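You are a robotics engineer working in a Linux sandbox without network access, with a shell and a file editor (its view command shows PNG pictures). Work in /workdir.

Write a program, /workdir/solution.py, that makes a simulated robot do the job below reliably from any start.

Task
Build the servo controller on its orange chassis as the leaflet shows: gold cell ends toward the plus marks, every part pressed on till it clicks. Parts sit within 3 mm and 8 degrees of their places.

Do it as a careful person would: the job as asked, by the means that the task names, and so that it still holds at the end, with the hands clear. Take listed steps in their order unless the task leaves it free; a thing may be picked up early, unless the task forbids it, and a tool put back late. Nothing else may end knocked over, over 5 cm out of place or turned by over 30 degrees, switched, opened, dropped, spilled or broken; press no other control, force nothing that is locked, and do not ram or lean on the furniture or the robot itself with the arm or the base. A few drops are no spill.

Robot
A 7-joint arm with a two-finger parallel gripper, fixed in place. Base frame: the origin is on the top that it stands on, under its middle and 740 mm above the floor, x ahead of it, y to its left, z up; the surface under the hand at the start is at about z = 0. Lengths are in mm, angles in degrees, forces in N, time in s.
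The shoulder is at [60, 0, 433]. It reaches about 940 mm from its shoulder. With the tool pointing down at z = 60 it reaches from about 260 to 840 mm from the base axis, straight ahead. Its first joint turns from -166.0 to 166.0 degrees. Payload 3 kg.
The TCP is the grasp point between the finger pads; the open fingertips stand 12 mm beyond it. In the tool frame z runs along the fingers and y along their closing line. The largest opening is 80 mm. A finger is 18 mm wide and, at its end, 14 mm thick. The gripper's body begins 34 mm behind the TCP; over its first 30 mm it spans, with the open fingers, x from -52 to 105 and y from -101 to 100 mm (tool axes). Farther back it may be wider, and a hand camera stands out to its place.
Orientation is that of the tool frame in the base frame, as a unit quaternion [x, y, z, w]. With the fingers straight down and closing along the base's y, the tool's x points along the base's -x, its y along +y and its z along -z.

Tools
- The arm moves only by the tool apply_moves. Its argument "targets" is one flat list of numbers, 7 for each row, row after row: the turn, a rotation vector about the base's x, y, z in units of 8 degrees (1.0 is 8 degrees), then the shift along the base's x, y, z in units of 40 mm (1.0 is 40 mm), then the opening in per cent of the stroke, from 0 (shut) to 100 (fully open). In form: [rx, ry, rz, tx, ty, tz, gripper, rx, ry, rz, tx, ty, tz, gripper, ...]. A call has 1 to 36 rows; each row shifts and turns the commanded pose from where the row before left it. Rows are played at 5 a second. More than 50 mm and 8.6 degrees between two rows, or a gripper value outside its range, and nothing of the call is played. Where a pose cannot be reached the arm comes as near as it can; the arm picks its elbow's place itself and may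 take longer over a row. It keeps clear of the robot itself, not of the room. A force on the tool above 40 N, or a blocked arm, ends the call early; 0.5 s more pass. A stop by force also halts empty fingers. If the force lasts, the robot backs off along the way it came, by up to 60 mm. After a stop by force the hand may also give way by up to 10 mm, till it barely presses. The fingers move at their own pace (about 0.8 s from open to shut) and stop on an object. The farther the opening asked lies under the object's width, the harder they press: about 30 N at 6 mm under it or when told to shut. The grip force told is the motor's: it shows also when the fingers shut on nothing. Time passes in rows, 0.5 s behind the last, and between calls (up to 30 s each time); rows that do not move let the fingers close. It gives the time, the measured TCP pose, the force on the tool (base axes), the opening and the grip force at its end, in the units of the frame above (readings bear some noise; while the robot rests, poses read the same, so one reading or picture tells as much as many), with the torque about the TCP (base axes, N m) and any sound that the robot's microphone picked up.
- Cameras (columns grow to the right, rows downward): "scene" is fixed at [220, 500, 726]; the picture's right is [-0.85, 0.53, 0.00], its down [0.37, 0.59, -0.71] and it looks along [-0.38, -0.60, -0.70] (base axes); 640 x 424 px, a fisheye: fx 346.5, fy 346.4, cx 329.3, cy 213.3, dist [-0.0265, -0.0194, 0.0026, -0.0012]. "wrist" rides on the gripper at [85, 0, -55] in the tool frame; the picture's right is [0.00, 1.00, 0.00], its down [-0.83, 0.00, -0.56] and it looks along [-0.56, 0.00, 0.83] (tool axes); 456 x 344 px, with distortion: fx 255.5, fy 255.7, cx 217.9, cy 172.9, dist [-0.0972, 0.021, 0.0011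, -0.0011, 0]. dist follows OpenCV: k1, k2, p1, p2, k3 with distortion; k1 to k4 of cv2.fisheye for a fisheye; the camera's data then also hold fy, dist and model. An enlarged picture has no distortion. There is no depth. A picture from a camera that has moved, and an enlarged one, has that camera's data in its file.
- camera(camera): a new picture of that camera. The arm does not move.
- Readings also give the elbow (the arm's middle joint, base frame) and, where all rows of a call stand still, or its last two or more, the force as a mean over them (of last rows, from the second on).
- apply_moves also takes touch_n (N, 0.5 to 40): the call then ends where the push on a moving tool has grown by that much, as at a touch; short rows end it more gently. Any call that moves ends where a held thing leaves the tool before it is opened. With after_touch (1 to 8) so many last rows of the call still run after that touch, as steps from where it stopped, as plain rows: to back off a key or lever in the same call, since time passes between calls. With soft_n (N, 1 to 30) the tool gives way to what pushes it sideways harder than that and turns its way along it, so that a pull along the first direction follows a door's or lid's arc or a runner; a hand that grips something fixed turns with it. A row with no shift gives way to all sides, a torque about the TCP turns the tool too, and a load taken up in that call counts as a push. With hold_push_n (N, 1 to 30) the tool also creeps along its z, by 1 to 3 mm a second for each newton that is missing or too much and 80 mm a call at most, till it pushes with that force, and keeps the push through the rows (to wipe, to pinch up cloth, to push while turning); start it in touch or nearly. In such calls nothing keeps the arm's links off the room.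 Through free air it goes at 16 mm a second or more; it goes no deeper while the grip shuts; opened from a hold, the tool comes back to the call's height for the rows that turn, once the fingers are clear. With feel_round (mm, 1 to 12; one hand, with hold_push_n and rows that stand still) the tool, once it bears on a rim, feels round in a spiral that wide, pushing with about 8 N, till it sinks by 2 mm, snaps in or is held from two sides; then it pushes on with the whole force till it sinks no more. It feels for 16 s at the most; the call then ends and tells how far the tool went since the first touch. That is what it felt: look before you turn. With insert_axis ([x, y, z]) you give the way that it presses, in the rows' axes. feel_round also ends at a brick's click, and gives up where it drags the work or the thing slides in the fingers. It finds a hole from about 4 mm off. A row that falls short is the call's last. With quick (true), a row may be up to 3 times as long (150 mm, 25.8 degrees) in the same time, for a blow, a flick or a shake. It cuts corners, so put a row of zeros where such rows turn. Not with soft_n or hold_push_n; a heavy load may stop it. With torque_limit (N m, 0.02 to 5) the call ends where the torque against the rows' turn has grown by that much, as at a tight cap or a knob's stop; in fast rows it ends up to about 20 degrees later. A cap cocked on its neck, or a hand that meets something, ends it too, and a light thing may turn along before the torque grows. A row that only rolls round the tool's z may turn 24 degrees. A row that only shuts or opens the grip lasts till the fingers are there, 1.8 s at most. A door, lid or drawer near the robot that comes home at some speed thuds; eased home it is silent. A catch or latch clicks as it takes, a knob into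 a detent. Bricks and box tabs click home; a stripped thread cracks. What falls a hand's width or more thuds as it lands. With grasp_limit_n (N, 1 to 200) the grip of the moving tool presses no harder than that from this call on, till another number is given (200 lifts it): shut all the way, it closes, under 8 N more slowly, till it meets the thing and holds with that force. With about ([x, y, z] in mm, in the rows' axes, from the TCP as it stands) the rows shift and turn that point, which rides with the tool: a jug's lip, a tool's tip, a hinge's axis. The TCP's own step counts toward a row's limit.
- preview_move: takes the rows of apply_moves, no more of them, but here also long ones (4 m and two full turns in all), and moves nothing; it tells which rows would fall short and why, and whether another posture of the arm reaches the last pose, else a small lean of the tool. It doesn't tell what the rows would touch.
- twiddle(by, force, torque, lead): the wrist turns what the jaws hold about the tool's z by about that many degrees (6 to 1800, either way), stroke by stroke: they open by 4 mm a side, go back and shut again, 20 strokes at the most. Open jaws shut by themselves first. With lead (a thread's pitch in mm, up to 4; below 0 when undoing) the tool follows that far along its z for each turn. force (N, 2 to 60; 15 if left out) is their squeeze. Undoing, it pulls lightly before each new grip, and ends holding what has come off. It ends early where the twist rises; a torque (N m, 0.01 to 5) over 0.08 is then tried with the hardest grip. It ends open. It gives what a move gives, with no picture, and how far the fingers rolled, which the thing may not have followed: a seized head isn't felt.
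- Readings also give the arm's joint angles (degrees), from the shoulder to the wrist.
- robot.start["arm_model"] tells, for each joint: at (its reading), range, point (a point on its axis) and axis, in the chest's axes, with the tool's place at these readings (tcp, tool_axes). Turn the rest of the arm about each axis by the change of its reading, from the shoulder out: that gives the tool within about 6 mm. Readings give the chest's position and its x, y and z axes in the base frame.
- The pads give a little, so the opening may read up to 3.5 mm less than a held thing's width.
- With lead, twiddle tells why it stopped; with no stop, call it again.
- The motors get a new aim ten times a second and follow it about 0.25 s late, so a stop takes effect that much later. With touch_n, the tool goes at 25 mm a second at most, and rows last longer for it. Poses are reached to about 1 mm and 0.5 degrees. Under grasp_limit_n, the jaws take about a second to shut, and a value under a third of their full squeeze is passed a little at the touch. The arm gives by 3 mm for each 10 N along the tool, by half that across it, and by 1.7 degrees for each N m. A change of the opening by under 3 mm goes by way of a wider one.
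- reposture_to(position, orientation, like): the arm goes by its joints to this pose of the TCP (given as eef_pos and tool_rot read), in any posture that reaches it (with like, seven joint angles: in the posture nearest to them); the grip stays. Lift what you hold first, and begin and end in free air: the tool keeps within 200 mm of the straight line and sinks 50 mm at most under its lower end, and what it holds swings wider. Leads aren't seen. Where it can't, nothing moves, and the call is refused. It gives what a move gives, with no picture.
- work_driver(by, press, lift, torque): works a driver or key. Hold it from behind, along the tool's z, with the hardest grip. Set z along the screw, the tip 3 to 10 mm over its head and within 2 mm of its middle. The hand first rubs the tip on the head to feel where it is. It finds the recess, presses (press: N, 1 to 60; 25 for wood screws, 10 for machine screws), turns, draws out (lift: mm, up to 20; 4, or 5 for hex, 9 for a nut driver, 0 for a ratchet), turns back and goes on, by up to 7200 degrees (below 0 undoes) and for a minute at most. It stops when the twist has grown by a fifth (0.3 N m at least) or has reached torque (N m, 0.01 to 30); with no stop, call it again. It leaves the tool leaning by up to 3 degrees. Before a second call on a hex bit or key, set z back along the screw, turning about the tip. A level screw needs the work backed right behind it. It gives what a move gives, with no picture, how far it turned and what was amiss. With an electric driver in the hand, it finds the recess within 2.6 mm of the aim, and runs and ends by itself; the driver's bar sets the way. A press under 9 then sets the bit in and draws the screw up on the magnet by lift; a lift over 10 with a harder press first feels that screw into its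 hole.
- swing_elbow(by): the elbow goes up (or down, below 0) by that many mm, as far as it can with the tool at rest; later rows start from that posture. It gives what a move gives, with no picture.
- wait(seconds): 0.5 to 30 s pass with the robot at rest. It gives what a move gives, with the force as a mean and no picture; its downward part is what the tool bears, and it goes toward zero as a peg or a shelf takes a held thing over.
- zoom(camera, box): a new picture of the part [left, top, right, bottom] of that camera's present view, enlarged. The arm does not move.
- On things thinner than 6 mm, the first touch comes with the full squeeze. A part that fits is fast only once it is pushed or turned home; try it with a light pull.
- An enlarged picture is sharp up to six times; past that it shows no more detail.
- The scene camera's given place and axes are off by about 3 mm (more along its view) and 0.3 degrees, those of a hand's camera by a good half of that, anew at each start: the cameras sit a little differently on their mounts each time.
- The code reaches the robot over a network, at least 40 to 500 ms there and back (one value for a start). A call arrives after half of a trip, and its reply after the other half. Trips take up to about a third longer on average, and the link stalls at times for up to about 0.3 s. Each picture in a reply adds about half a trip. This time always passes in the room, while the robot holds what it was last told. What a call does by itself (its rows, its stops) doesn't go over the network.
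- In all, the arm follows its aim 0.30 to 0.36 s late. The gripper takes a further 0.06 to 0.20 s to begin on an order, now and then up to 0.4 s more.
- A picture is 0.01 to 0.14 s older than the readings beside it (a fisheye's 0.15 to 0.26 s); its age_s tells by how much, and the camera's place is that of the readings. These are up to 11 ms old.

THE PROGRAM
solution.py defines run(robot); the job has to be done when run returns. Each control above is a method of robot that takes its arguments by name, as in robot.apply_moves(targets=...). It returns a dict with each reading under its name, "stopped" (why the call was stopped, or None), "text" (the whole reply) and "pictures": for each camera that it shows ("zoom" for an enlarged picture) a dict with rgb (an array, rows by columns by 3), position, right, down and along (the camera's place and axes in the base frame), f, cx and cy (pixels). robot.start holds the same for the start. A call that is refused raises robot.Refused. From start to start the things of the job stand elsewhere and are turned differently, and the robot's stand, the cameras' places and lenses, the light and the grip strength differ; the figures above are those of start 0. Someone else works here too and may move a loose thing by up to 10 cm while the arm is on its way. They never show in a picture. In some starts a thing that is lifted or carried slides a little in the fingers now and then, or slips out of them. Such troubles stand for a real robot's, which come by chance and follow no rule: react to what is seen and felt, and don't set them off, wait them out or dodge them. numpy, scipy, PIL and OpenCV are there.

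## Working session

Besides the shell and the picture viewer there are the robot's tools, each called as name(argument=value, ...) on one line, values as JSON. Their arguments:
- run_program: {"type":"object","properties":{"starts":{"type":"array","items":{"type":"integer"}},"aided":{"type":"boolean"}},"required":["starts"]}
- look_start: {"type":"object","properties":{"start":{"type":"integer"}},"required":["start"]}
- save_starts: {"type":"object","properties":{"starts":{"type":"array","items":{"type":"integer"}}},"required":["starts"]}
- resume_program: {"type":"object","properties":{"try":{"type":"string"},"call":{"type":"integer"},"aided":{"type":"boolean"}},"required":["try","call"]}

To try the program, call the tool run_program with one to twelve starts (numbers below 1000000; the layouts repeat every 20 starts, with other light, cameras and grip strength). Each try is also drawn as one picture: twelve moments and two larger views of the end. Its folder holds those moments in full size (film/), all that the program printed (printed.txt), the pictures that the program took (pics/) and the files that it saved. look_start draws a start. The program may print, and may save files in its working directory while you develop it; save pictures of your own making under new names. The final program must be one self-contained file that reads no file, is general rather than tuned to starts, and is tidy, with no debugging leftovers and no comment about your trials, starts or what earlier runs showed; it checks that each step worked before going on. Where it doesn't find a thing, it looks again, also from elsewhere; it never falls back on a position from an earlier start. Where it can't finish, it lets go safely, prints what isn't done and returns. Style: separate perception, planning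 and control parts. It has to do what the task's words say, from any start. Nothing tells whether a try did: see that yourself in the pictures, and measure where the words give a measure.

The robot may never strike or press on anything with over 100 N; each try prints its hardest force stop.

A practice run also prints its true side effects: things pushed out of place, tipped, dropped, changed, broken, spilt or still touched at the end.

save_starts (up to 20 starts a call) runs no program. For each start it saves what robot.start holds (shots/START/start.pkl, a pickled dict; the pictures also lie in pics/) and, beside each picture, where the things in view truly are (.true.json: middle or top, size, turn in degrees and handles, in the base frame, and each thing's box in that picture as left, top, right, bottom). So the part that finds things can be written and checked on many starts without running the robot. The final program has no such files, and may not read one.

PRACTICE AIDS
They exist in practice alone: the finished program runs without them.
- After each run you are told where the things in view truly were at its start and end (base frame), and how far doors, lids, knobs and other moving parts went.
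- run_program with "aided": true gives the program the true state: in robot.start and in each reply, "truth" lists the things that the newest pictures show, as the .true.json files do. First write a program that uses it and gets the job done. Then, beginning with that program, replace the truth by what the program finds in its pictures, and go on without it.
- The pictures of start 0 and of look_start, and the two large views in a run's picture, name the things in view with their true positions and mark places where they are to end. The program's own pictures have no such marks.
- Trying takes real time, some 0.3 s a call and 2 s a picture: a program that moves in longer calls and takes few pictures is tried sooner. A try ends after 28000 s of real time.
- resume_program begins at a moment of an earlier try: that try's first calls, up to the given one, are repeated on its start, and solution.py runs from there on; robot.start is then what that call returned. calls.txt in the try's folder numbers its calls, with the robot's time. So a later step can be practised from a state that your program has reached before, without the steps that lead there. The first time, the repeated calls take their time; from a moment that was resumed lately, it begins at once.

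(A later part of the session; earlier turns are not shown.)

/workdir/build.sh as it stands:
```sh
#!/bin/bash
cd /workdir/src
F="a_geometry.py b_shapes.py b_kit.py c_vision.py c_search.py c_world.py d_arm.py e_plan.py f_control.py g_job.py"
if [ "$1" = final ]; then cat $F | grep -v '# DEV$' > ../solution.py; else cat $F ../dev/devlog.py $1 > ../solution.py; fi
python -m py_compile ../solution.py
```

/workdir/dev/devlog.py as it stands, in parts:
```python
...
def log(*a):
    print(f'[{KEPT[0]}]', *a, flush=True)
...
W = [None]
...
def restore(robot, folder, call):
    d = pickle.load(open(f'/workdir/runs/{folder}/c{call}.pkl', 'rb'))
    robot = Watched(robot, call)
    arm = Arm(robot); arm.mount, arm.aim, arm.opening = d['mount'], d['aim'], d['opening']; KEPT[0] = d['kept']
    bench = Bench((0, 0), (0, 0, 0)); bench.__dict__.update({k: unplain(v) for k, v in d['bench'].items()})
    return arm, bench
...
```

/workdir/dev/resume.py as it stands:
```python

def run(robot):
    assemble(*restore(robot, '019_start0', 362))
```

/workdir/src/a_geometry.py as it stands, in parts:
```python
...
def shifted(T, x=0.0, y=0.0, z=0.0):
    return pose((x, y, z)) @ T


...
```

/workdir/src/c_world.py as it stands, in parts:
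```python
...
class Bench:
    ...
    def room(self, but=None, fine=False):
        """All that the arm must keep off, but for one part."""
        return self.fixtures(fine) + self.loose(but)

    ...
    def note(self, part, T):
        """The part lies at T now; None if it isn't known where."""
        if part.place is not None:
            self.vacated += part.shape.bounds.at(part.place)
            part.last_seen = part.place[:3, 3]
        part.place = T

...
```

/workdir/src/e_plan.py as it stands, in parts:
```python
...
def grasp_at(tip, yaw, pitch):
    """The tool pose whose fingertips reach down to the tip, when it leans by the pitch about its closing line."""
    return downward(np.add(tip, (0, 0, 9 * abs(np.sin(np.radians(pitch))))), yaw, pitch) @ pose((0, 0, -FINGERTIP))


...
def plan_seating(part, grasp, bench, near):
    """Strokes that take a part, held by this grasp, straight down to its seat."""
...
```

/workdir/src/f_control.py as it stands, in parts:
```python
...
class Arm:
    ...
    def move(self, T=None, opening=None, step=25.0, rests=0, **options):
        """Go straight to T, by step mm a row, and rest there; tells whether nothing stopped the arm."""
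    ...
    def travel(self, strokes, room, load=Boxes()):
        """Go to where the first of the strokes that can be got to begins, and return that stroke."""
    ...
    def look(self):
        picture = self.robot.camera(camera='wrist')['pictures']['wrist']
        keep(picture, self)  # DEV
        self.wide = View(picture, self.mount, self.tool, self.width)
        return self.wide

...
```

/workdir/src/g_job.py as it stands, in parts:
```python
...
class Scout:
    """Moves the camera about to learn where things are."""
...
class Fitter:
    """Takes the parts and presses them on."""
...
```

run_program(starts=[1,2,3,4], aided=true)

```text
start 1: the program crashed; ended at 1068 s after 822 calls; force stops 0; side effects: none; picture: runs/021_start1/film.png
truly, at the start (base frame, mm): main board middle [169.0, 344.0, 26.0], turned -50.0 degrees; display module middle [3.0, 244.0, 9.0], turned -16.0 degrees; driver module middle [97.0, 311.0, 11.0], turned 47.0 degrees; relay middle [278.0, 367.0, 11.0], turned 76.0 degrees; fuse middle [416.0, 214.0, 10.0], turned -9.0 degrees; terminal block middle [382.0, 163.0, 10.0], turned 54.0 degrees; buzzer middle [279.0, 223.0, 9.0], turned 18.0 degrees; lithium cell middle [518.0, -156.0, 9.0], turned 163.0 degrees; lithium cell middle [380.0, -286.0, 9.0], turned -124.0 degrees; controller hood middle [583.0, -33.0, 29.0], turned -34.0 degrees; knob middle [417.0, -18.0, 9.0], turned 145.0 degrees; servo controller leaflet middle [520.0, 308.0, 133.0], turned -45.0 degrees; cell rest middle [371.0, -95.0, 7.0], turned -45.0 degrees
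truly, at the end (base frame, mm): main board middle [314.0, 102.0, 49.0], turned -45.0 degrees; fuse middle [327.0, 88.0, 43.0], turned -45.0 degrees; terminal block middle [343.0, 73.0, 43.0], turned -46.0 degrees; lithium cell middle [518.0, -156.0, 9.0], turned 163.0 degrees; lithium cell middle [380.0, -286.0, 9.0], turned -124.0 degrees; controller hood middle [583.0, -33.0, 29.0], turned -34.0 degrees; knob middle [417.0, -18.0, 9.0], turned 145.0 degrees; index pin middle [-99.0, 375.0, 33.0], turned -45.0 degrees; joint servo middle [1.0, 398.0, 16.0], turned 141.0 degrees; thumb nut middle [-46.0, 329.0, 7.0], turned -45.0 degrees; joint servo middle [-47.0, 440.0, 16.0], turned -39.0 degrees; pin stand middle [-99.0, 375.0, 11.0], turned -45.0 degrees; counterweight middle [28.0, 488.0, 7.0], turned -45.0 degrees; arm turret middle [-150.0, 545.0, 53.0], turned to -90.0 degrees (shut -135.0, open 45.0)
truly, parts that move: lower arm link turns from -20 (shut) to 40 (open) degrees: 25 at the start, 25 to 25 on the way, 25 at the end; arm turret turns from -135 (shut) to 45 (open) degrees: -90 at the start, -90 to -90 on the way, -90 at the end
.45, array([-47.6, 434.1,   0. ]))]
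[335]   seek buzzer [(0.45, array([-47.6, 434.1,   0. ])), (0.55, array([-89.1, 377.8,   0. ]))]
Trouble with the buzzer: it was not found
[336]   seek buzzer []
Could not look at [  60. -480.]: there is no clear way for the arm
[337]   seek buzzer []
[338]   seek buzzer []
[343]   seek buzzer []
[346]   seek buzzer []
[352]   seek buzzer [(0.47, array([-47.4, 434.4,   0. ]))]
[357]   seek buzzer [(0.47, array([-47.4, 434.4,   0. ]))]
[363]   seek buzzer [(0.47, array([-47.4, 434.4,   0. ]))]
[367]   seek buzzer [(0.47, array([-47.4, 434.4,   0. ]))]
[371]   seek buzzer [(0.47, array([-47.4, 434.4,   0. ])), (0.58, array([-89.4, 377.8,   0. ]))]
Trouble with the buzzer: it was not found
[372]   seek buzzer []
Could not look at [  60. -480.]: there is no clear way for the arm
[373]   seek buzzer []
[374]   seek buzzer []
[379]   seek buzzer []
[380]   seek buzzer []
[386]   seek buzzer []
[389]   seek buzzer []
[395]   seek buzzer []
[400]   seek buzzer []
Trouble with the buzzer: it was not found
[401]   seek buzzer []
Could not look at [  60. -480.]: there is no clear way for the arm
[402]   seek buzzer []
[403]   seek buzzer []
[408]   seek buzzer []
[411]   seek buzzer []
[418]   seek buzzer [(0.43, array([-47.8, 434. ,   0. ]))]
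[422]   seek buzzer [(0.41, array([-72.6, 367.3,   0. ])), (0.44, array([-48.4, 432.9,   0. ]))]
[426]   seek buzzer [(0.41, array([-72.6, 367.3,   0. ])), (0.44, array([-48.4, 432.9,   0. ]))]
[431]   seek buzzer [(0.41, array([-72.6, 367.3,   0. ])), (0.44, array([-48.4, 432.9,   0. ]))]
[433]   seek buzzer [(0.41, array([-72.6, 367.3,   0. ])), (0.44, array([-48.4, 432.9,   0. ])), (0.56, array([-89.1, 377.9,   0. ]))]
[435]   seek buzzer [(0.41, array([-72.6, 367.3,   0. ])), (0.44, array([-48.4, 432.9,   0. ])), (0.56, array([-89.1, 377.9,   0. ])), (0.46, array([  0.1, 388.7,   0. ]))]
Trouble with the buzzer: it was not found
Traceback (most recent call last):
  File "solution.py", line 1594, in run
    assemble(arm, bench)
    ~~~~~~~~^^^^^^^^^^^^
  File "solution.py", line 1583, in assemble
    fitter.fit(part)
    ~~~~~~~~~~^^^^^^
  File "solution.py", line 1410, in fit
    raise Trouble(f'the {part.name} would not go on')
<run_path>.Trouble: the buzzer would not go on

start 2: the program ran to its end; ended at 856 s after 763 calls; force stops 0; side effects: none; picture: runs/021_start2/film.png
truly, at the start (base frame, mm): main board middle [416.0, 228.0, 26.0], turned -88.0 degrees; display module middle [407.0, -95.0, 9.0], turned -50.0 degrees; driver module middle [365.0, 110.0, 11.0], turned -164.0 degrees; relay middle [174.0, 218.0, 11.0], turned 125.0 degrees; fuse middle [416.0, 32.0, 10.0], turned -106.0 degrees; terminal block middle [257.0, 125.0, 10.0], turned -77.0 degrees; lithium cell middle [289.0, -206.0, 9.0], turned -83.0 degrees; lithium cell middle [143.0, -351.0, 9.0], turned 71.0 degrees; controller hood middle [379.0, -408.0, 29.0], turned -120.0 degrees; knob middle [371.0, -171.0, 9.0], turned -163.0 degrees; servo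 controller leaflet middle [596.0, -77.0, 133.0], turned -90.0 degrees; cell rest middle [195.0, -230.0, 7.0], turned -90.0 degrees
truly, at the end (base frame, mm): main board middle [294.0, -50.0, 50.0], turned -90.0 degrees; driver module middle [294.0, -21.0, 44.0], turned -90.0 degrees; relay middle [294.0, -47.0, 45.0], turned -91.0 degrees; fuse middle [294.0, -69.0, 44.0], turned -90.0 degrees; terminal block middle [294.0, -91.0, 44.0], turned -90.0 degrees; controller hood middle [270.0, -50.0, 52.0], turned -90.0 degrees; knob middle [294.0, -117.0, 75.0], turned 106.0 degrees; cell rest middle [195.0, -230.0, 7.0], turned -90.0 degrees; servo controller leaflet middle [596.0, -77.0, 133.0], turned -90.0 degrees
truly, parts that move: lower arm link turns from -20 (shut) to 40 (open) degrees: 25 at the start, 25 to 25 on the way, 25 at the end; forearm link turns from -30 (shut) to 45 (open) degrees: 25 at the start, 25 to 25 on the way, 25 at the end; arm turret turns from -135 (shut) to 45 (open) degrees: -90 at the start, -90 to -90 on the way, -90 at the end
[-3.8  3.1  0.5] True
[237]   sits [ 0.1 -0.   0. ] [ 0.  0. -0.] 0.85 T[-0.9 -0.4  0.3] yaw 0.3 tilt 0
[237] == knob  cpu 33 call 682
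[239]  hover 0.91 47 33 [-12.  30. -16. 138.  26.  39.  -5.] T[-0.2 -1.   0.6] yaw 0.0 tilt 0
[241]   z [-0.  -0.2 -0.5] 0.86
[243]   shut 16.5 [ 0.2 -0.7 -0.1] [0.4 0.1 0. ] [ 0.  0. -0.] 0.81 T[ 0.8 -0.6 -0.6] yaw 0.0 tilt 0
[243] REFUSED 70.0 [ 23.7  -5.3 -56.4 149.   70.2  11.  -13. ] [  65.2  -41.9 -101.6  160.3  112.7  -18.2  -20. ]
[243] REFUSED 23.333333333333332 [ 44.1 -22.9 -78.5 154.8  91.1  -3.1 -16.2] [  65.2  -41.9 -101.6  160.3  112.7  -18.2  -20. ]
[243]  seat 18 [  66.  -41. -102.  160.  114.  -17.  -21.]
[245]   hold 16.5 T[ 1.1 -1.   0.5] yaw 0.0 tilt 0
[247]   hold 16.5 T[ 1.2 -0.6 -0.2] yaw -0.0 tilt 0
[247]     call 710 None stopped in row 12: the force on the tool changed by as much as was asked; the commanded pose now lie [-0.6 -0.7 -0.5]
[247]   touch (0, 0) [-0.3 -0.8  3.1] [-0.6 -0.7 -0.5] False
[247]   touch (0, 1.3) [ 0.3 -0.8  1.2] [-3.5 -1.7  1.1] False
[247]     call 714 snap, pop None [-4.3 -1.7  4.2]
[247]   push [ 0.1 -0.9  0. ] [-4.3 -1.7  4.2] False
[247]   push [-0.  -0.9 -0.2] [-4.8 -1.8  8.2] False
[247]   push [-0.1 -0.9 -0.3] [-3.9 -1.2 16.6] False
[247]   push [-0.1 -0.9 -0.3] [-3.8 -0.6 21.1] False
Trouble with the knob: it did not click
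[247]     call 720 pop, pop, pop None [-0.1  0.1 -0.5]
[247] DEV [  84.7  -33.4 -117.2  158.8   97.8  -29.6   16. ] [  99.5  -23.9 -130.9  156.1  112.1  -19.2    4.6]
[247] REFUSED 70.0 [  99.5  -23.9 -130.9  156.1  112.1  -19.2    4.6] [  74.7  -32.7 -142.   149.3   61.6    5.4   31. ]
[249]   hold 16.5 T[ 0.5 -0.9 -0. ] yaw 0.0 tilt 5
[249]     call 729 None stopped in row 10: the force on the tool changed by as much as was asked; the commanded pose now lie [-0.4  0.4  1.7]
[251]  hover 0.91 27 33 [ -6.  36. -37. 146.  79.  21.   4.] T[-1.   1.   0.6] yaw -0.0 tilt 0
[253]   z [-0.2 -0.  -0.1] 0.92
[255]   shut 17.1 [ 0.2 -0.1 -0.1] [ 0.6 -0.7  0. ] [ 0.  0. -0.] 0.97 T[-0.3 -0.6 -0.9] yaw 0.0 tilt 0
[255] REFUSED 70.0 [ -5.4  26.8 -34.8 155.4  82.4  14.9 -19.9] [-48.3  17.6  31.4 151.5 145.  -16.  -74. ]
[255]  seat 11 [-50.  18.  34. 152. 142. -16. -70.]
[257]   hold 17.1 T[-0.5 -0.3  0.2] yaw 0.0 tilt 0
[259]   hold 17.1 T[ 0.1 -0.7 -0.3] yaw 0.0 tilt 0
[259]     call 758 snap None [-1.1 -1.2  2.5]
[259]   touch (0, 0) [ 0.1 -0.2  0.3] [-1.1 -1.2  2.5] True
[261]   sits [-0.4  0.7  1.3] [ 0.   0.  -1.7] 0.77 T[-0.5 -0.2  1.9] yaw -0.0 tilt 0

start 3: the program crashed; ended at 353 s after 115 calls; force stops 0; side effects: none; picture: runs/021_start3/film.png
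truly, at the start (base frame, mm): main board middle [395.0, -149.0, 26.0], turned 38.0 degrees; display module middle [273.0, 50.0, 9.0], turned -63.0 degrees; driver module middle [381.0, 1.0, 11.0], turned -71.0 degrees; relay middle [324.0, -93.0, 11.0], turned -143.0 degrees; terminal block middle [383.0, 60.0, 10.0], turned -40.0 degrees; buzzer middle [110.0, -335.0, 9.0], turned 100.0 degrees; lithium cell middle [170.0, -419.0, 9.0], turned -115.0 degrees; lithium cell middle [254.0, -264.0, 9.0], turned -129.0 degrees; controller hood middle [30.0, -521.0, 29.0], turned 9.0 degrees; knob middle [8.0, -350.0, 9.0], turned -146.0 degrees; servo controller leaflet middle [431.0, -406.0, 133.0], turned -136.0 degrees; joint servo middle [504.0, 105.0, 16.0], turned 51.0 degrees; counterweight middle [594.0, 78.0, 7.0], turned -135.0 degrees; thumb nut middle [435.0, 152.0, 7.0], turned -135.0 degrees
truly, at the end (base frame, mm): main board middle [395.0, -149.0, 26.0], turned 38.0 degrees; display module middle [273.0, 50.0, 9.0], turned -63.0 degrees; driver module middle [381.0, 1.0, 11.0], turned -71.0 degrees; relay middle [324.0, -93.0, 11.0], turned -143.0 degrees; fuse middle [253.0, -62.0, 10.0], turned -128.0 degrees; terminal block middle [383.0, 60.0, 10.0], turned -40.0 degrees; buzzer middle [110.0, -335.0, 9.0], turned 100.0 degrees; lithium cell middle [170.0, -419.0, 9.0], turned -115.0 degrees; lithium cell middle [254.0, -264.0, 9.0], turned -129.0 degrees; controller hood middle [30.0, -521.0, 29.0], turned 9.0 degrees; knob middle [8.0, -350.0, 9.0], turned -146.0 degrees
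truly, parts that move: lower arm link turns from -20 (shut) to 40 (open) degrees: 25 at the start, 25 to 25 on the way, 25 at the end
[21] chassis [ 191.  -191.8   -0.4] -135.06925273804902 [-0.2  1.2 -4.2] [-0.   0.  -0.2] 10 [0.83, 0.81, 0.82, 0.81, 0.61, 0.75, 0.74, 0.79, 0.75, 0.72]
[21] plus {1: array([115., 113., 120.,  75., 116., 103.]), -1: array([ 7.,  7.,  8., 86.,  8.])}
[21] plus {1: array([ 82.,  90.,  89., 103.,  90.]), -1: array([8., 6., 5., 7., 7., 5., 5.])}
[72] found main board 0.85 [ 394.6 -150.5] 38 T[0.4 1.5 0.5] yaw -0.1 tilt 0
[72] found display module 0.8 [273.3  49.2] 117 T[-0.3  0.8  0.7] yaw 0.4 tilt 0
[72] found driver module 0.89 [380.6  -0.6] 109 T[0.4 1.6 0.6] yaw 0.4 tilt 0
[72] found relay 0.93 [323.4 -93.5] 37 T[0.6 0.5 0.5] yaw 0.1 tilt 0
[72] found fuse 0.78 [252.5 -63.3] 52 T[0.5 1.3 0.5] yaw 0.2 tilt 0
[72] found terminal block 0.94 [383.1  58.5] 140 T[-0.1  1.5  0.3] yaw -0.1 tilt 0
[72] found buzzer 0.89 [ 109.6 -336.1] -3 T[ 0.4  1.1 -0.1] yaw 0.0 tilt 0
[72] found first cell 0.93 [ 254.2 -264.5] -129 T[-0.3  0.4 -0. ] yaw -0.1 tilt 0
[72] found second cell 0.84 [ 169.9 -418.9] -116 T[ 0.  -0.2 -0. ] yaw 0.5 tilt 0
[72] found hood 0.8 [  25.2 -521.8] 9 T[4.8 0.8 0. ] yaw 0.2 tilt 0
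[72] found knob 0.93 [   8.  -350.2] -3 T[0.  0.2 0.6] yaw 0.0 tilt 0
[72] == main board  cpu 12 call 99
Trouble with the main board: there is no place from which it can be taken to its seat
Trouble with the main board: there is no place from which it can be taken to its seat
Trouble with the main board: there is no place from which it can be taken to its seat
Trouble with the main board: there is no place from which it can be taken to its seat
Trouble with the main board: there is no place from which it can be taken to its seat
Trouble with the main board: there is no place from which it can be taken to its seat
Trouble with the main board: there is no place from which it can be taken to its seat
Trouble with the main board: there is no place from which it can be taken to its seat
Traceback (most recent call last):
  File "solution.py", line 1594, in run
    assemble(arm, bench)
    ~~~~~~~~^^^^^^^^^^^^
  File "solution.py", line 1583, in assemble
    fitter.fit(part)
    ~~~~~~~~~~^^^^^^
  File "solution.py", line 1410, in fit
    raise Trouble(f'the {part.name} would not go on')
<run_path>.Trouble: the main board would not go on

start 4: the program ran to its end; ended at 930 s after 781 calls; force stops 0; side effects: none; picture: runs/021_start4/film.png
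truly, at the start (base frame, mm): main board middle [399.0, 218.0, 26.0], turned 83.0 degrees; display module middle [267.0, 389.0, 9.0], turned 118.0 degrees; driver module middle [279.0, 262.0, 11.0], turned 41.0 degrees; relay middle [407.0, 107.0, 11.0], turned 21.0 degrees; fuse middle [249.0, 217.0, 10.0], turned 117.0 degrees; terminal block middle [408.0, -14.0, 10.0], turned -34.0 degrees; buzzer middle [140.0, 270.0, 9.0], turned 61.0 degrees; lithium cell middle [195.0, -284.0, 9.0], turned 91.0 degrees; lithium cell middle [452.0, -180.0, 9.0], turned -122.0 degrees; controller hood middle [344.0, -194.0, 29.0], turned -92.0 degrees; knob middle [153.0, -248.0, 9.0], turned 151.0 degrees; servo controller leaflet middle [597.0, 45.0, 133.0], turned -90.0 degrees; cell rest middle [195.0, -130.0, 7.0], turned -90.0 degrees
truly, at the end (base frame, mm): main board middle [294.0, 50.0, 49.0], turned -90.0 degrees; display module middle [294.0, 110.0, 42.0], turned 90.0 degrees; driver module middle [294.0, 79.0, 43.0], turned 90.0 degrees; relay middle [294.0, 53.0, 44.0], turned 90.0 degrees; fuse middle [294.0, 31.0, 43.0], turned 90.0 degrees; terminal block middle [294.0, 9.0, 43.0], turned -90.0 degrees; controller hood middle [270.0, 50.0, 52.0], turned -90.0 degrees; knob middle [294.0, -17.0, 74.0], turned 53.0 degrees; cell rest middle [195.0, -130.0, 7.0], turned -90.0 degrees; servo controller leaflet middle [597.0, 45.0, 133.0], turned -90.0 degrees
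truly, parts that move: lower arm link turns from -20 (shut) to 40 (open) degrees: 25 at the start, 25 to 25 on the way, 25 at the end
rue
[252]   sits [-0.6  0.1  0.6] [ 0.   0.  -0.2] 0.88 T[ 0.4 -1.6  0.7] yaw 0.0 tilt 45
[252] == hood  cpu 34 call 704
[254]  hover 0.76 48 29 [ -18.   30.  -23.  135. -147.  -21.   22.] T[-3.6 -0.4  0. ] yaw 0.2 tilt 0
[256]   z [-0.   0.4 -0.5] 0.75
[258]   shut 13.5 [-0.  -0.2  0. ] [ 0.7 -0.9  0. ] [ 0.  0. -0.] 0.64 T[ 0.3 -0.5 -0.7] yaw -0.1 tilt 0
[258]  seat 39 [  29.   13.  -27.  160. -144.  -10.   57.]
[260]   hold 13.5 T[ 0.1 -0.6 -1.6] yaw 0.1 tilt 0
[262]   hold 13.5 T[ 0.5 -0.3 -0.3] yaw -0.0 tilt 0
[262]   touch (0, 0) [-0.1 -0.5  1. ] [-0.6 -0.8  2.3] False
[262]     call 728 snap None [ 0.5 -2.   3.7]
[262]   push [ 0.1 -0.9  0.2] [ 0.5 -2.   3.7] True
[264]   sits [ 0.9 -0.1  0.3] [ 0.   0.  -0.2] 0.8 T[ 0.3 -1.5  0.7] yaw 0.0 tilt 0
[264] == knob  cpu 35 call 733
[266]  hover 0.01 26 33 [ -72.   28.   -6.  147. -150.   -6.    8.] T[ 77.  -51.8   0.6] yaw -0.0 tilt 0
The knob is not where it was.
[266] DEV [-106.6   -0.2   34.2  152.8 -149.3  -12.    16.7] [ -92.2   -0.3   19.3  153.2 -147.8  -11.9   14.6]
[268]   seek knob [(0.9, array([ 229.9, -296.8,    0. ]))]
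[270]  hover 0.9 29 33 [-92.  27.  15. 152. -78.   7. -23.] T[ 0.1 -1.2  0.6] yaw 0.0 tilt 0
[272]   z [ 0.1 -0.1  0.1] 0.92
[274]   shut 16.8 [ 0.6 -0.5  0.5] [0.1 0.5 0. ] [0.  0.  0.2] 0.87 T[ 1.1 -1.1 -1.3] yaw 0.0 tilt 0
[274]  seat 16 [  14.   15.  -26.  155. -152.  -13. -151.]
[276]   hold 16.8 T[ 1.2 -1.  -0.6] yaw -0.0 tilt 0
[278]   hold 16.8 T[ 0.9 -0.7 -1.2] yaw -0.0 tilt 0
[278]     call 764 None stopped in row 8: the force on the tool changed by as much as was asked; the commanded pose now lies [-0.3 -0.3  0.6]
[278]   touch (0, 0) [-0.7 -0.4 10.2] [-0.3 -0.3  0.6] False
[278]     call 767 None stopped in row 6: the force on the tool changed by as much as was asked; the commanded pose now lies [ 1.2 -2.8  1.6]
[278]   touch (0, 1.3) [ 1.2 -0.7  8.2] [ 1.2 -2.8  1.6] False
[278]     call 770 None stopped in row 3: the force on the tool changed by as much as was asked; the commanded pose now lies [-0.3  0.   1. ]
[278]   touch (0, -1.3) [-0.2 -1.5  9.3] [-0.3  0.   1. ] False
[278]     call 773 None stopped in row 4: the force on the tool changed by as much as was asked; the commanded pose now lies [ 0.6 -0.3  1.8]
[278]   touch (1.4, 0) [-1.3  0.9 10.1] [ 0.6 -0.3  1.8] False
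[278]     call 776 snap None [ 2.6 -0.8  1.2]
[278]   touch (-1.4, 0) [ 1.8 -1.8  0.1] [ 2.6 -0.8  1.2] True
[280]   sits [0.2 0.2 0.5] [ 0.   0.  -0.9] 0.76 T[ 0.4 -1.5  1.3] yaw 0.0 tilt 0
```

```bash
cd /workdir; cat > brief.sh <<'EOF'
#!/bin/bash
# only the unusual lines of a run
for r in "$@"; do echo "#### $r"; grep -v -E '\]  hover 0\.[6-9]|\]   z .* 0\.[6-9][0-9]?$|\]  seat |plus|REFUSED|\] DEV|call [0-9]+ (None stopped in row [0-9]+: the force on the tool changed|snap )|touch \(0, 0\)|\]   push|\]   sits.* 0\.[6-9][0-9]? |\]   shut.* 0\.[6-9][0-9]? |found .* 0\.[7-9][0-9]? |^  |   hold' runs/$r/printed.txt | cut -c1-${W:-170} | awk '/\] == /{printf "%s%s ", (p?"":""), $3"@"$NF; p=1; next} {if(p)print ""; p=0; print}' | head -${N:-45}; echo; done
EOF
chmod +x brief.sh; ./brief.sh 021_start1 021_start2 021_start4; grep -h "hold" runs/021_start*/printed.txt | grep -v "tilt [012]$"
```

```text
#### 021_start1
[21] chassis [296.7  84.   -0.1] -45.05297358430562 [ 1.5  2.3 -0.2] [-0.1 -0.  -0.1] 10 [0.84, 0.81, 0.83, 0.82, 0.61, 0.74, 0.7, 0.79, 0.77, 0.77]
main@89 display@119 
[74]  fetch to [188. 416.] lean 46
driver@174 
[104]   touch (0, 1.3) [1.6 1.  4.9] [-0.3 -1.1  0.2] False
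[104]   touch (0, -1.3) [-1.3 -0.9  5.8] [-0.1 -0.4  1. ] False
[104]   touch (1.4, 0) [-0.4  1.8  6. ] [-0.4  0.5  0.2] False
[104]   touch (-1.4, 0) [ 1.5 -0.4  4.4] [1.  0.7 0.1] False
[104]   touch (2.8, 0) [-1.8  2.   5.8] [-0.1 -0.6  0.8] False
[104]   touch (-2.8, 0) [ 1.5 -1.1  5.4] [-0.9  0.8  0. ] False
[104]   touch (1.4, 1.3) [0.2 2.5 5.8] [0.1 0.5 0. ] False
[104]   touch (1.4, -1.3) [-1.9  0.5  5.9] [ 0.6 -0.3  0.8] False
[104]   touch (-1.4, 1.3) [ 1.7 -0.   0.8] [-0.6 -0.4  2.1] False
relay@231 
[106]  fetch to [212. 368.] lean 15
[124]   touch (0, 1.3) [-0.4 -1.6  5.5] [ 0.6 -0.4  0.7] False
[124]   touch (0, -1.3) [1.5 0.4 5.7] [ 0.1 -0.8  0.7] False
[124]   touch (1.4, 0) [ 0.6 -1.5  5.5] [-1.  -0.2  0.7] False
[124]   touch (-1.4, 0) [-0.9  0.5  0.8] [-0.4  0.7  1.9] False
fuse@299 
[126]  fetch to [284. 296.] lean 28
terminal@353 
[156]   touch (0, 1.3) [-1.9 -1.   5.5] [-0.1 -0.2 -0.3] False
[156]   touch (0, -1.3) [0.9 1.4 5.4] [ 0.6 -0.5  2.4] False
[156]   touch (1.4, 0) [ 0.7 -0.8  5.7] [0.1 0.  2.1] False
[156]   touch (-1.4, 0) [-1.   0.4  5.6] [ 0.5 -0.1  1.1] False
[156]   touch (2.8, 0) [ 2.2 -2.5  5.5] [0.4 0.3 1.1] False
[156]   touch (-2.8, 0) [-1.6  2.1  0.8] [-0.1  0.1  0.5] False
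buzzer@400 
[159]   seek buzzer []
Could not look at [  60. -480.]: there is no clear way for the arm
[160]   seek buzzer []
[161]   seek buzzer []
[166]   seek buzzer []
[167]   seek buzzer []
[173]   seek buzzer []
[177]   seek buzzer [(0.43, array([-72.2, 367.3,   0. ]))]
[182]   seek buzzer [(0.43, array([-72.2, 367.3,   0. ]))]
[186]   seek buzzer [(0.43, array([-72.2, 367.3,   0. ]))]
[188]   seek buzzer [(0.43, array([-72.2, 367.3,   0. ])), (0.49, array([-24.7, 533.7,   0. ]))]
Trouble with the buzzer: it was not found
[189]   seek buzzer []
Could not look at [  60. -480.]: there is no clear way for the arm
[190]   seek buzzer []
[191]   seek buzzer []

#### 021_start2
[21] chassis [270.9 -49.6  -0.3] -90.31326518757237 [1.4 2.3 1. ] [-0.1  0.1  0.4] 10 [0.81, 0.8, 0.82, 0.8, 0.63, 0.74, 0.69, 0.77, 0.76, 0.74]
main@80 
[63]   touch (0, 1.3) [1.5 0.4 6.1] [0.5 0.2 2.2] False
[63]   touch (0, -1.3) [-0.6  0.4  0.9] [1.3 0.  2.1] False
display@116 
[69]   z [ 0.1 -0.1 -0.3] 0.04
[71]  hover 0.02 9 43 [ 31.  30. -30. 150.  78.  15. -22.] T[-12.9  79.2   0.6] yaw 0.8 tilt 0
The display module is not where it was.
[73]   seek display module [(0.92, array([395.9, -14.4,   0. ]))]
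[83]   touch (0, 1.3) [ 1.5 -0.   8.2] [0.8 0.  0.9] False
[83]   touch (0, -1.3) [-0.6 -0.6  6.7] [ 0.3 -2.1 -0.8] False
[83]   touch (1.4, 0) [0.1 1.2 8.1] [ 0.1 -0.6  1. ] False
[83]   touch (-1.4, 0) [ 0.1 -1.5  6.9] [-0.6  0.3 -0.3] False
[83]   touch (2.8, 0) [0.1 2.  7.9] [-0.4 -0.2  1.5] False
[83]   touch (-2.8, 0) [ 0.6 -3.3  8.1] [0.3 0.1 2.3] False
[83]   touch (1.4, 1.3) [2.3 1.6 8.1] [ 1.  -0.2  1.5] False
[83]   touch (1.4, -1.3) [-1.   1.6  8. ] [-0.6 -0.1  0.6] False
[83]   touch (-1.4, 1.3) [ 1.7 -1.4  7.9] [0.8 0.4 0.2] False
[83]   touch (-1.4, -1.3) [-0.9 -1.4  7. ] [0.8 0.9 0.8] False
Trouble with the display module: it found no way in
[95]   touch (0, 1.3) [ 1.9 -0.1  5.8] [ 0.6 -0.7  1.4] False
[95]   touch (0, -1.3) [-0.3 -0.2 -0.2] [ 1.6 -1.6 -2.1] True
driver@229 
[107]   touch (0, 1.3) [1.8 0.4 5.6] [-0.4  0.3  1.2] False
[107]   touch (0, -1.3) [-0.7  0.3  4. ] [-0.5  0.7  0.8] False
[107]   touch (1.4, 0) [0.  1.  4.9] [-1.2  0.   0.2] False
[107]   touch (-1.4, 0) [ 0.2 -1.7  5.4] [-0.4  0.8  0.5] False
[107]   touch (2.8, 0) [0.4 2.9 5.4] [0.3 0.6 1.1] False
[107]   touch (-2.8, 0) [-0.2 -3.3  5.4] [0.9 0.6 0.3] False
[107]   touch (1.4, 1.3) [1.5 1.8 5.4] [-0.3 -0.5  0.7] False
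[107]   touch (1.4, -1.3) [-1.1  1.1  0.5] [0.6 1.2 2.7] False
relay@281 
[109]  fetch to [308. 272.] lean 46
[129]   touch (0, 1.3) [1.9 0.4 5.6] [0.9 0.9 1.3] False
[129]   touch (0, -1.3) [-0.8 -0.3  5. ] [-0.4 -1.   0.5] False
[129]   touch (1.4, 0) [0.5 1.6 5.5] [-0.2  0.3 -0.1] False
[129]   touch (-1.4, 0) [ 0.5 -1.5  5.5] [-0.7  0.6  1.4] False
[129]   touch (2.8, 0) [-0.1  3.1  5.6] [0.9 0.1 0.3] False
[129]   touch (-2.8, 0) [ 0.7 -2.9  5.7] [-0.1 -0.6  1.3] False
[129]   touch (1.4, 1.3) [2.1 1.1 5.4] [0.4 0.  0.1] False
[129]   touch (1.4, -1.3) [-0.7  1.1  5.7] [0.6 0.3 0.5] False
[129]   touch (-1.4, 1.3) [ 1.7 -1.1  5.7] [0.4 0.1 1. ] False
[129]   touch (-1.4, -1.3) [-1.3 -1.5  4.1] [-2.1  0.8 -0.9] False
Trouble with the relay: it found no way in
[141]   touch (0, 1.3) [ 1.9 -0.6  8.2] [-0.1  1.1 -0.2] False

#### 021_start4
[21] chassis [269.7  51.5  -0.7] -90.02907650346555 [1.7 0.7 0.9] [-0.   0.   0.1] 10 [0.79, 0.75, 0.81, 0.82, 0.73, 0.82, 0.69, 0.79, 0.77, 0.76]
main@88 
[73]   touch (0, 1.3) [0.9 0.1 6. ] [-0.6  0.4  0.1] False
[73]   touch (0, -1.3) [-1.4  0.9  6.3] [-0.3  1.   5. ] False
[73]   touch (1.4, 0) [-0.   2.4  5.8] [-0.3 -0.2  0.4] False
[73]   touch (-1.4, 0) [-0.5 -1.5  5.9] [1.  0.  0.7] False
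[73]   touch (2.8, 0) [-0.   3.5  5.7] [ 1.6 -0.5  0. ] False
[73]   touch (-2.8, 0) [ 0.2 -2.8  5.4] [-0.5  0.7  0.1] False
[73]   touch (1.4, 1.3) [1.7 1.4 5.5] [ 0.2 -0.5  0.4] False
[73]   touch (1.4, -1.3) [-1.5  1.4  6.3] [0.8 0.8 0.5] False
[73]   touch (-1.4, 1.3) [ 2.4 -1.8  5.9] [-0.9 -1.   0.7] False
[73]   touch (-1.4, -1.3) [-1.4 -0.3  6.1] [0.8 1.4 0.5] False
Trouble with the main board: it found no way in
display@178 
[97]   touch (0, 1.3) [ 0.9 -0.3  4.8] [-0.7 -0.4  0.3] False
[97]   touch (0, -1.3) [-0.6 -0.1  5. ] [ 0.7 -1.1  1. ] False
[97]   touch (1.4, 0) [0.5 1.9 5.8] [-0.1 -0.4  0.9] False
[97]   touch (-1.4, 0) [ 0.5 -1.4  1.2] [-0.1  0.7  0.3] False
driver@223 relay@250 
[121]   touch (0, 1.3) [-0.8 -0.   4.4] [ 0.  -1.4 -0.2] False
[121]   touch (0, -1.3) [1.9 0.3 5.5] [ 0.3 -0.1  1.2] False
[121]   touch (1.4, 0) [-0.6 -1.1  0.8] [-1.5  2.4  1.4] False
fuse@289 
[123]  fetch to [188. 344.] lean 0
[141]   touch (0, 1.3) [0.  0.  4.9] [0.6 0.2 1.1] False
[141]   touch (0, -1.3) [ 0.7  0.6 -0.1] [ 0.6  3.9 -0.2] True
terminal@345 
[143]  fetch to [332. 272.] lean 0
[161]   touch (0, 1.3) [-1.7  0.2  5.7] [ 0.5 -0.2  0.3] False
[161]   touch (0, -1.3) [ 1.5 -0.4  5.6] [-0.1  1.   0.6] False
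[161]   touch (1.4, 0) [-0.3 -0.8  5.5] [ 0.3 -1.2  1. ] False
[161]   touch (-1.4, 0) [0.2 1.7 4.9] [-0.2  0.8  0.3] False
[161]   touch (2.8, 0) [ 0.  -2.7  5.7] [ 0.4 -0.7  0.2] False
[161]   touch (-2.8, 0) [1.4 2.1 3.9] [-0.8 -1.2 -0.5] False
[161]   touch (1.4, 1.3) [-0.3 -1.   5.7] [-0.3  0.  -0.2] False
[161]   touch (1.4, -1.3) [ 1.7 -0.2  5.7] [-0.2 -0.1  1.4] False
[161]   touch (-1.4, 1.3) [-0.9  1.   5.6] [-0.1  0.   0.8] False
[161]   touch (-1.4, -1.3) [ 1.   1.6 -0.3] [ 3.  -0.5  0.5] True
buzzer@428 
[163]  fetch to [164. 368.] lean 40
first@485 
[185]  fetch to [ 115.9 -376. ] lean 0
Trouble with the first cell: there is no clear way for the arm
[213]   touch (0, 1.3) [-0.1 -2.   0.6] [ 0.1 -0.2 -0.1] False
[215]   sits [0.1 2.2 4.8] [ 0.   0.  -0.1] 0.54 T[ 0.3 -1.6  6.7] yaw 0.0 tilt 0

[249]   hold 16.5 T[ 0.5 -0.9 -0. ] yaw 0.0 tilt 5
[193]   hold 17.2 T[13.6 -2.2  1.8] yaw -58.3 tilt 6
[234]   hold 64.4 T[ 0.4 -0.1 -0.9] yaw 0.3 tilt 65
[236]   hold 64.4 T[ 0.  -0.8 -0.8] yaw 0.3 tilt 65
[238]   hold 64.4 T[ 0.2 -0.2 -0.8] yaw 0.1 tilt 64
[246]   hold 64.1 T[ 1.2  1.7 -1.5] yaw 0.1 tilt 55
[248]   hold 64.1 T[ 1.6  1.4 -1.5] yaw 0.0 tilt 55
```

```bash
cd /workdir; cat > dev/exp1.py <<'EOF'

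def run(robot):
    arm, bench = restore(robot, '018_start0', 328)
    fit = Fitter(arm, bench, Scout(arm, bench))
    def zs():
        arm.look(); log('   TRUE', [(t['name'][:4], t['foot_top_z'][0], t['tilt']) for t in W[0].truth if t['foot_top_z'][0] > 15])
    def step(tag, x=0, y=0, z=0):
        arm.move(shifted(arm.aim, x, y, z), rests=3)
        log(tag, (arm.tool - G)[:3, 3], arm.force, arm.snapped)
    part = bench.parts[3]
    G0 = grasp_at(part.tip, 0, 0)
    st = arm.travel(plan_seating(part, G0, bench, arm.posture), bench.room())
    G = st.target @ G0
    arm.move(opening=30); arm.move(shifted(G, z=20)); arm.move(G, step=4, touch_n=4); zs()
    arm.move(opening=0, rests=3); arm.snapped = True; step('gripped')
    for i in range(14):
        step('pull', z=0.6)
        if not arm.snapped: break
    zs()
    for i in range(16):
        step('push', z=-0.6)
        if arm.snapped: break
    zs()
    for ax in ((0.5, 0), (0, 0.5)):
        for i in range(8):
            step('side', *ax)
            if not arm.snapped: break
        zs()
        arm.move(shifted(G, z=arm.aim[2, 3] - G[2, 3]), rests=2)
        for i in range(8):
            if arm.snapped: break
            step('push', z=-0.6)
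        zs()
    for i in range(10):
        step('pull', z=1)
        if not arm.snapped: break
    for (x, y), push in (((2, 0), 2), ((-1, 2), 8)):
        arm.move(shifted(G, z=12), step=4); arm.move(shifted(G, x, y, 12))
        arm.move(shifted(G, x, y, 0), step=1.5, touch_n=3); log('touch', (arm.tool - G)[:3, 3], arm.force)
        r = arm.note(arm.robot.apply_moves(targets=[0.0] * 14, feel_round=4, hold_push_n=push, insert_axis=[0, 0, -1]))
        arm.aim = arm.tool
        log(r['text'].replace('\n', ' | ')[:900]); step('after'); zs()
        for i in range(6):
            if arm.snapped: break
            step('push', z=-1)
        for i in range(10):
            step('pull', z=1)
            if not arm.snapped: break
        zs()
EOF
./build.sh ../dev/exp1.py
```

```text
(no output)
```

resume_program(try="018_start0", call=328, aided=true)

```text
start 0: the program crashed; ended at 369 s after 0 calls; force stops 0; side effects: none; picture: runs/022_start0/film.png
truly, at the start (base frame, mm): main board middle [319.0, 287.0, 26.0], turned -163.0 degrees; display module middle [423.0, 185.0, 9.0], turned 52.0 degrees; driver module middle [398.0, 69.0, 11.0], turned -120.0 degrees; relay middle [172.0, 147.0, 11.0], turned -2.0 degrees; fuse middle [424.0, 128.0, 10.0], turned 91.0 degrees; terminal block middle [243.0, 151.0, 10.0], turned 152.0 degrees; lithium cell middle [397.0, 7.0, 9.0], turned -137.0 degrees; lithium cell middle [374.0, -137.0, 9.0], turned 117.0 degrees; controller hood middle [369.0, -402.0, 29.0], turned 153.0 degrees; servo controller leaflet middle [586.0, -50.0, 133.0], turned -90.0 degrees; cell rest middle [195.0, -230.0, 7.0], turned -90.0 degrees
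truly, at the end (base frame, mm): main board middle [294.0, -50.0, 49.0], turned -90.0 degrees; display module middle [294.0, 10.0, 42.0], turned 90.0 degrees; driver module middle [294.0, -21.0, 43.0], turned -90.0 degrees; relay middle [294.0, -47.0, 44.0], turned 90.0 degrees; terminal block middle [294.0, -91.0, 43.0], turned 89.0 degrees; buzzer middle [340.0, -200.0, 9.0], turned -177.0 degrees; lithium cell middle [397.0, 7.0, 9.0], turned -137.0 degrees; lithium cell middle [374.0, -137.0, 9.0], turned 117.0 degrees; controller hood middle [369.0, -402.0, 29.0], turned 153.0 degrees; cell rest middle [195.0, -230.0, 7.0], turned -90.0 degrees; servo controller leaflet middle [586.0, -50.0, 133.0], turned -90.0 degrees
Traceback (most recent call last):
  File "solution.py", line 1678, in run
    st = arm.travel(plan_seating(part, G0, bench, arm.posture), bench.room())
  File "solution.py", line 1219, in travel
    raise Trouble('there is no clear way for the arm')
<run_path>.Trouble: there is no clear way for the arm
```

```bash
cd /workdir; head -75 runs/022_start0/printed.txt | cut -c1-700 | cut -d' ' -f2-
```

```text
(most recent call last):
 File "<frozen runpy>", line 203, in _run_module_as_main
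 File "<frozen runpy>", line 88, in _run_code
 File "solution.py", line 1678, in run
   st = arm.travel(plan_seating(part, G0, bench, arm.posture), bench.room())
 File "solution.py", line 1219, in travel
   raise Trouble('there is no clear way for the arm')
there is no clear way for the arm
```

```bash
cd /workdir; ls; wc -l src/*.py dev/*.py; cat build.sh res.sh brief.sh
```

```text
__pycache__
brief.sh
build.sh
dev
m_scene.png
pics
res.sh
runs
shots
solution.py
src
src_bak1
start0
   131 src/a_geometry.py
    84 src/b_kit.py
   109 src/b_shapes.py
   167 src/c_search.py
   173 src/c_vision.py
   102 src/c_world.py
   180 src/d_arm.py
   194 src/e_plan.py
   100 src/f_control.py
   354 src/g_job.py
    45 dev/base.py
    84 dev/collect.py
    72 dev/devlog.py
     4 dev/ed.py
    49 dev/exp1.py
    65 dev/kin.py
    19 dev/kin0.py
    63 dev/lib.py
   104 dev/mech.py
    80 dev/mech2.py
     3 dev/resume.py
    13 dev/t.py
    11 dev/t1.py
    19 dev/t2.py
    27 dev/t3.py
    11 dev/t4.py
    18 dev/t5.py
    12 dev/t6.py
    17 dev/t7.py
    14 dev/t8.py
    42 dev/util.py
  2366 total
#!/bin/bash
cd /workdir/src
F="a_geometry.py b_shapes.py b_kit.py c_vision.py c_search.py c_world.py d_arm.py e_plan.py f_control.py g_job.py"
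if [ "$1" = final ]; then cat $F | grep -v '# DEV$' > ../solution.py; else cat $F ../dev/devlog.py $1 > ../solution.py; fi
python -m py_compile ../solution.py
#!/bin/bash
# res.sh folder call
printf "\ndef run(robot):\n    assemble(*restore(robot, '$1', $2))\n" > /workdir/dev/resume.py
/workdir/build.sh ../dev/resume.py
#!/bin/bash
# only the unusual lines of a run
for r in "$@"; do echo "#### $r"; grep -v -E '\]  hover 0\.[6-9]|\]   z .* 0\.[6-9][0-9]?$|\]  seat |plus|REFUSED|\] DEV|call [0-9]+ (None stopped in row [0-9]+: the force on the tool changed|snap )|touch \(0, 0\)|\]   push|\]   sits.* 0\.[6-9][0-9]? |\]   shut.* 0\.[6-9][0-9]? |found .* 0\.[7-9][0-9]? |^  |   hold' runs/$r/printed.txt | cut -c1-${W:-170} | awk '/\] == /{printf "%s%s ", (p?"":""), $3"@"$NF; p=1; next} {if(p)print ""; p=0; print}' | head -${N:-45}; echo; done
```

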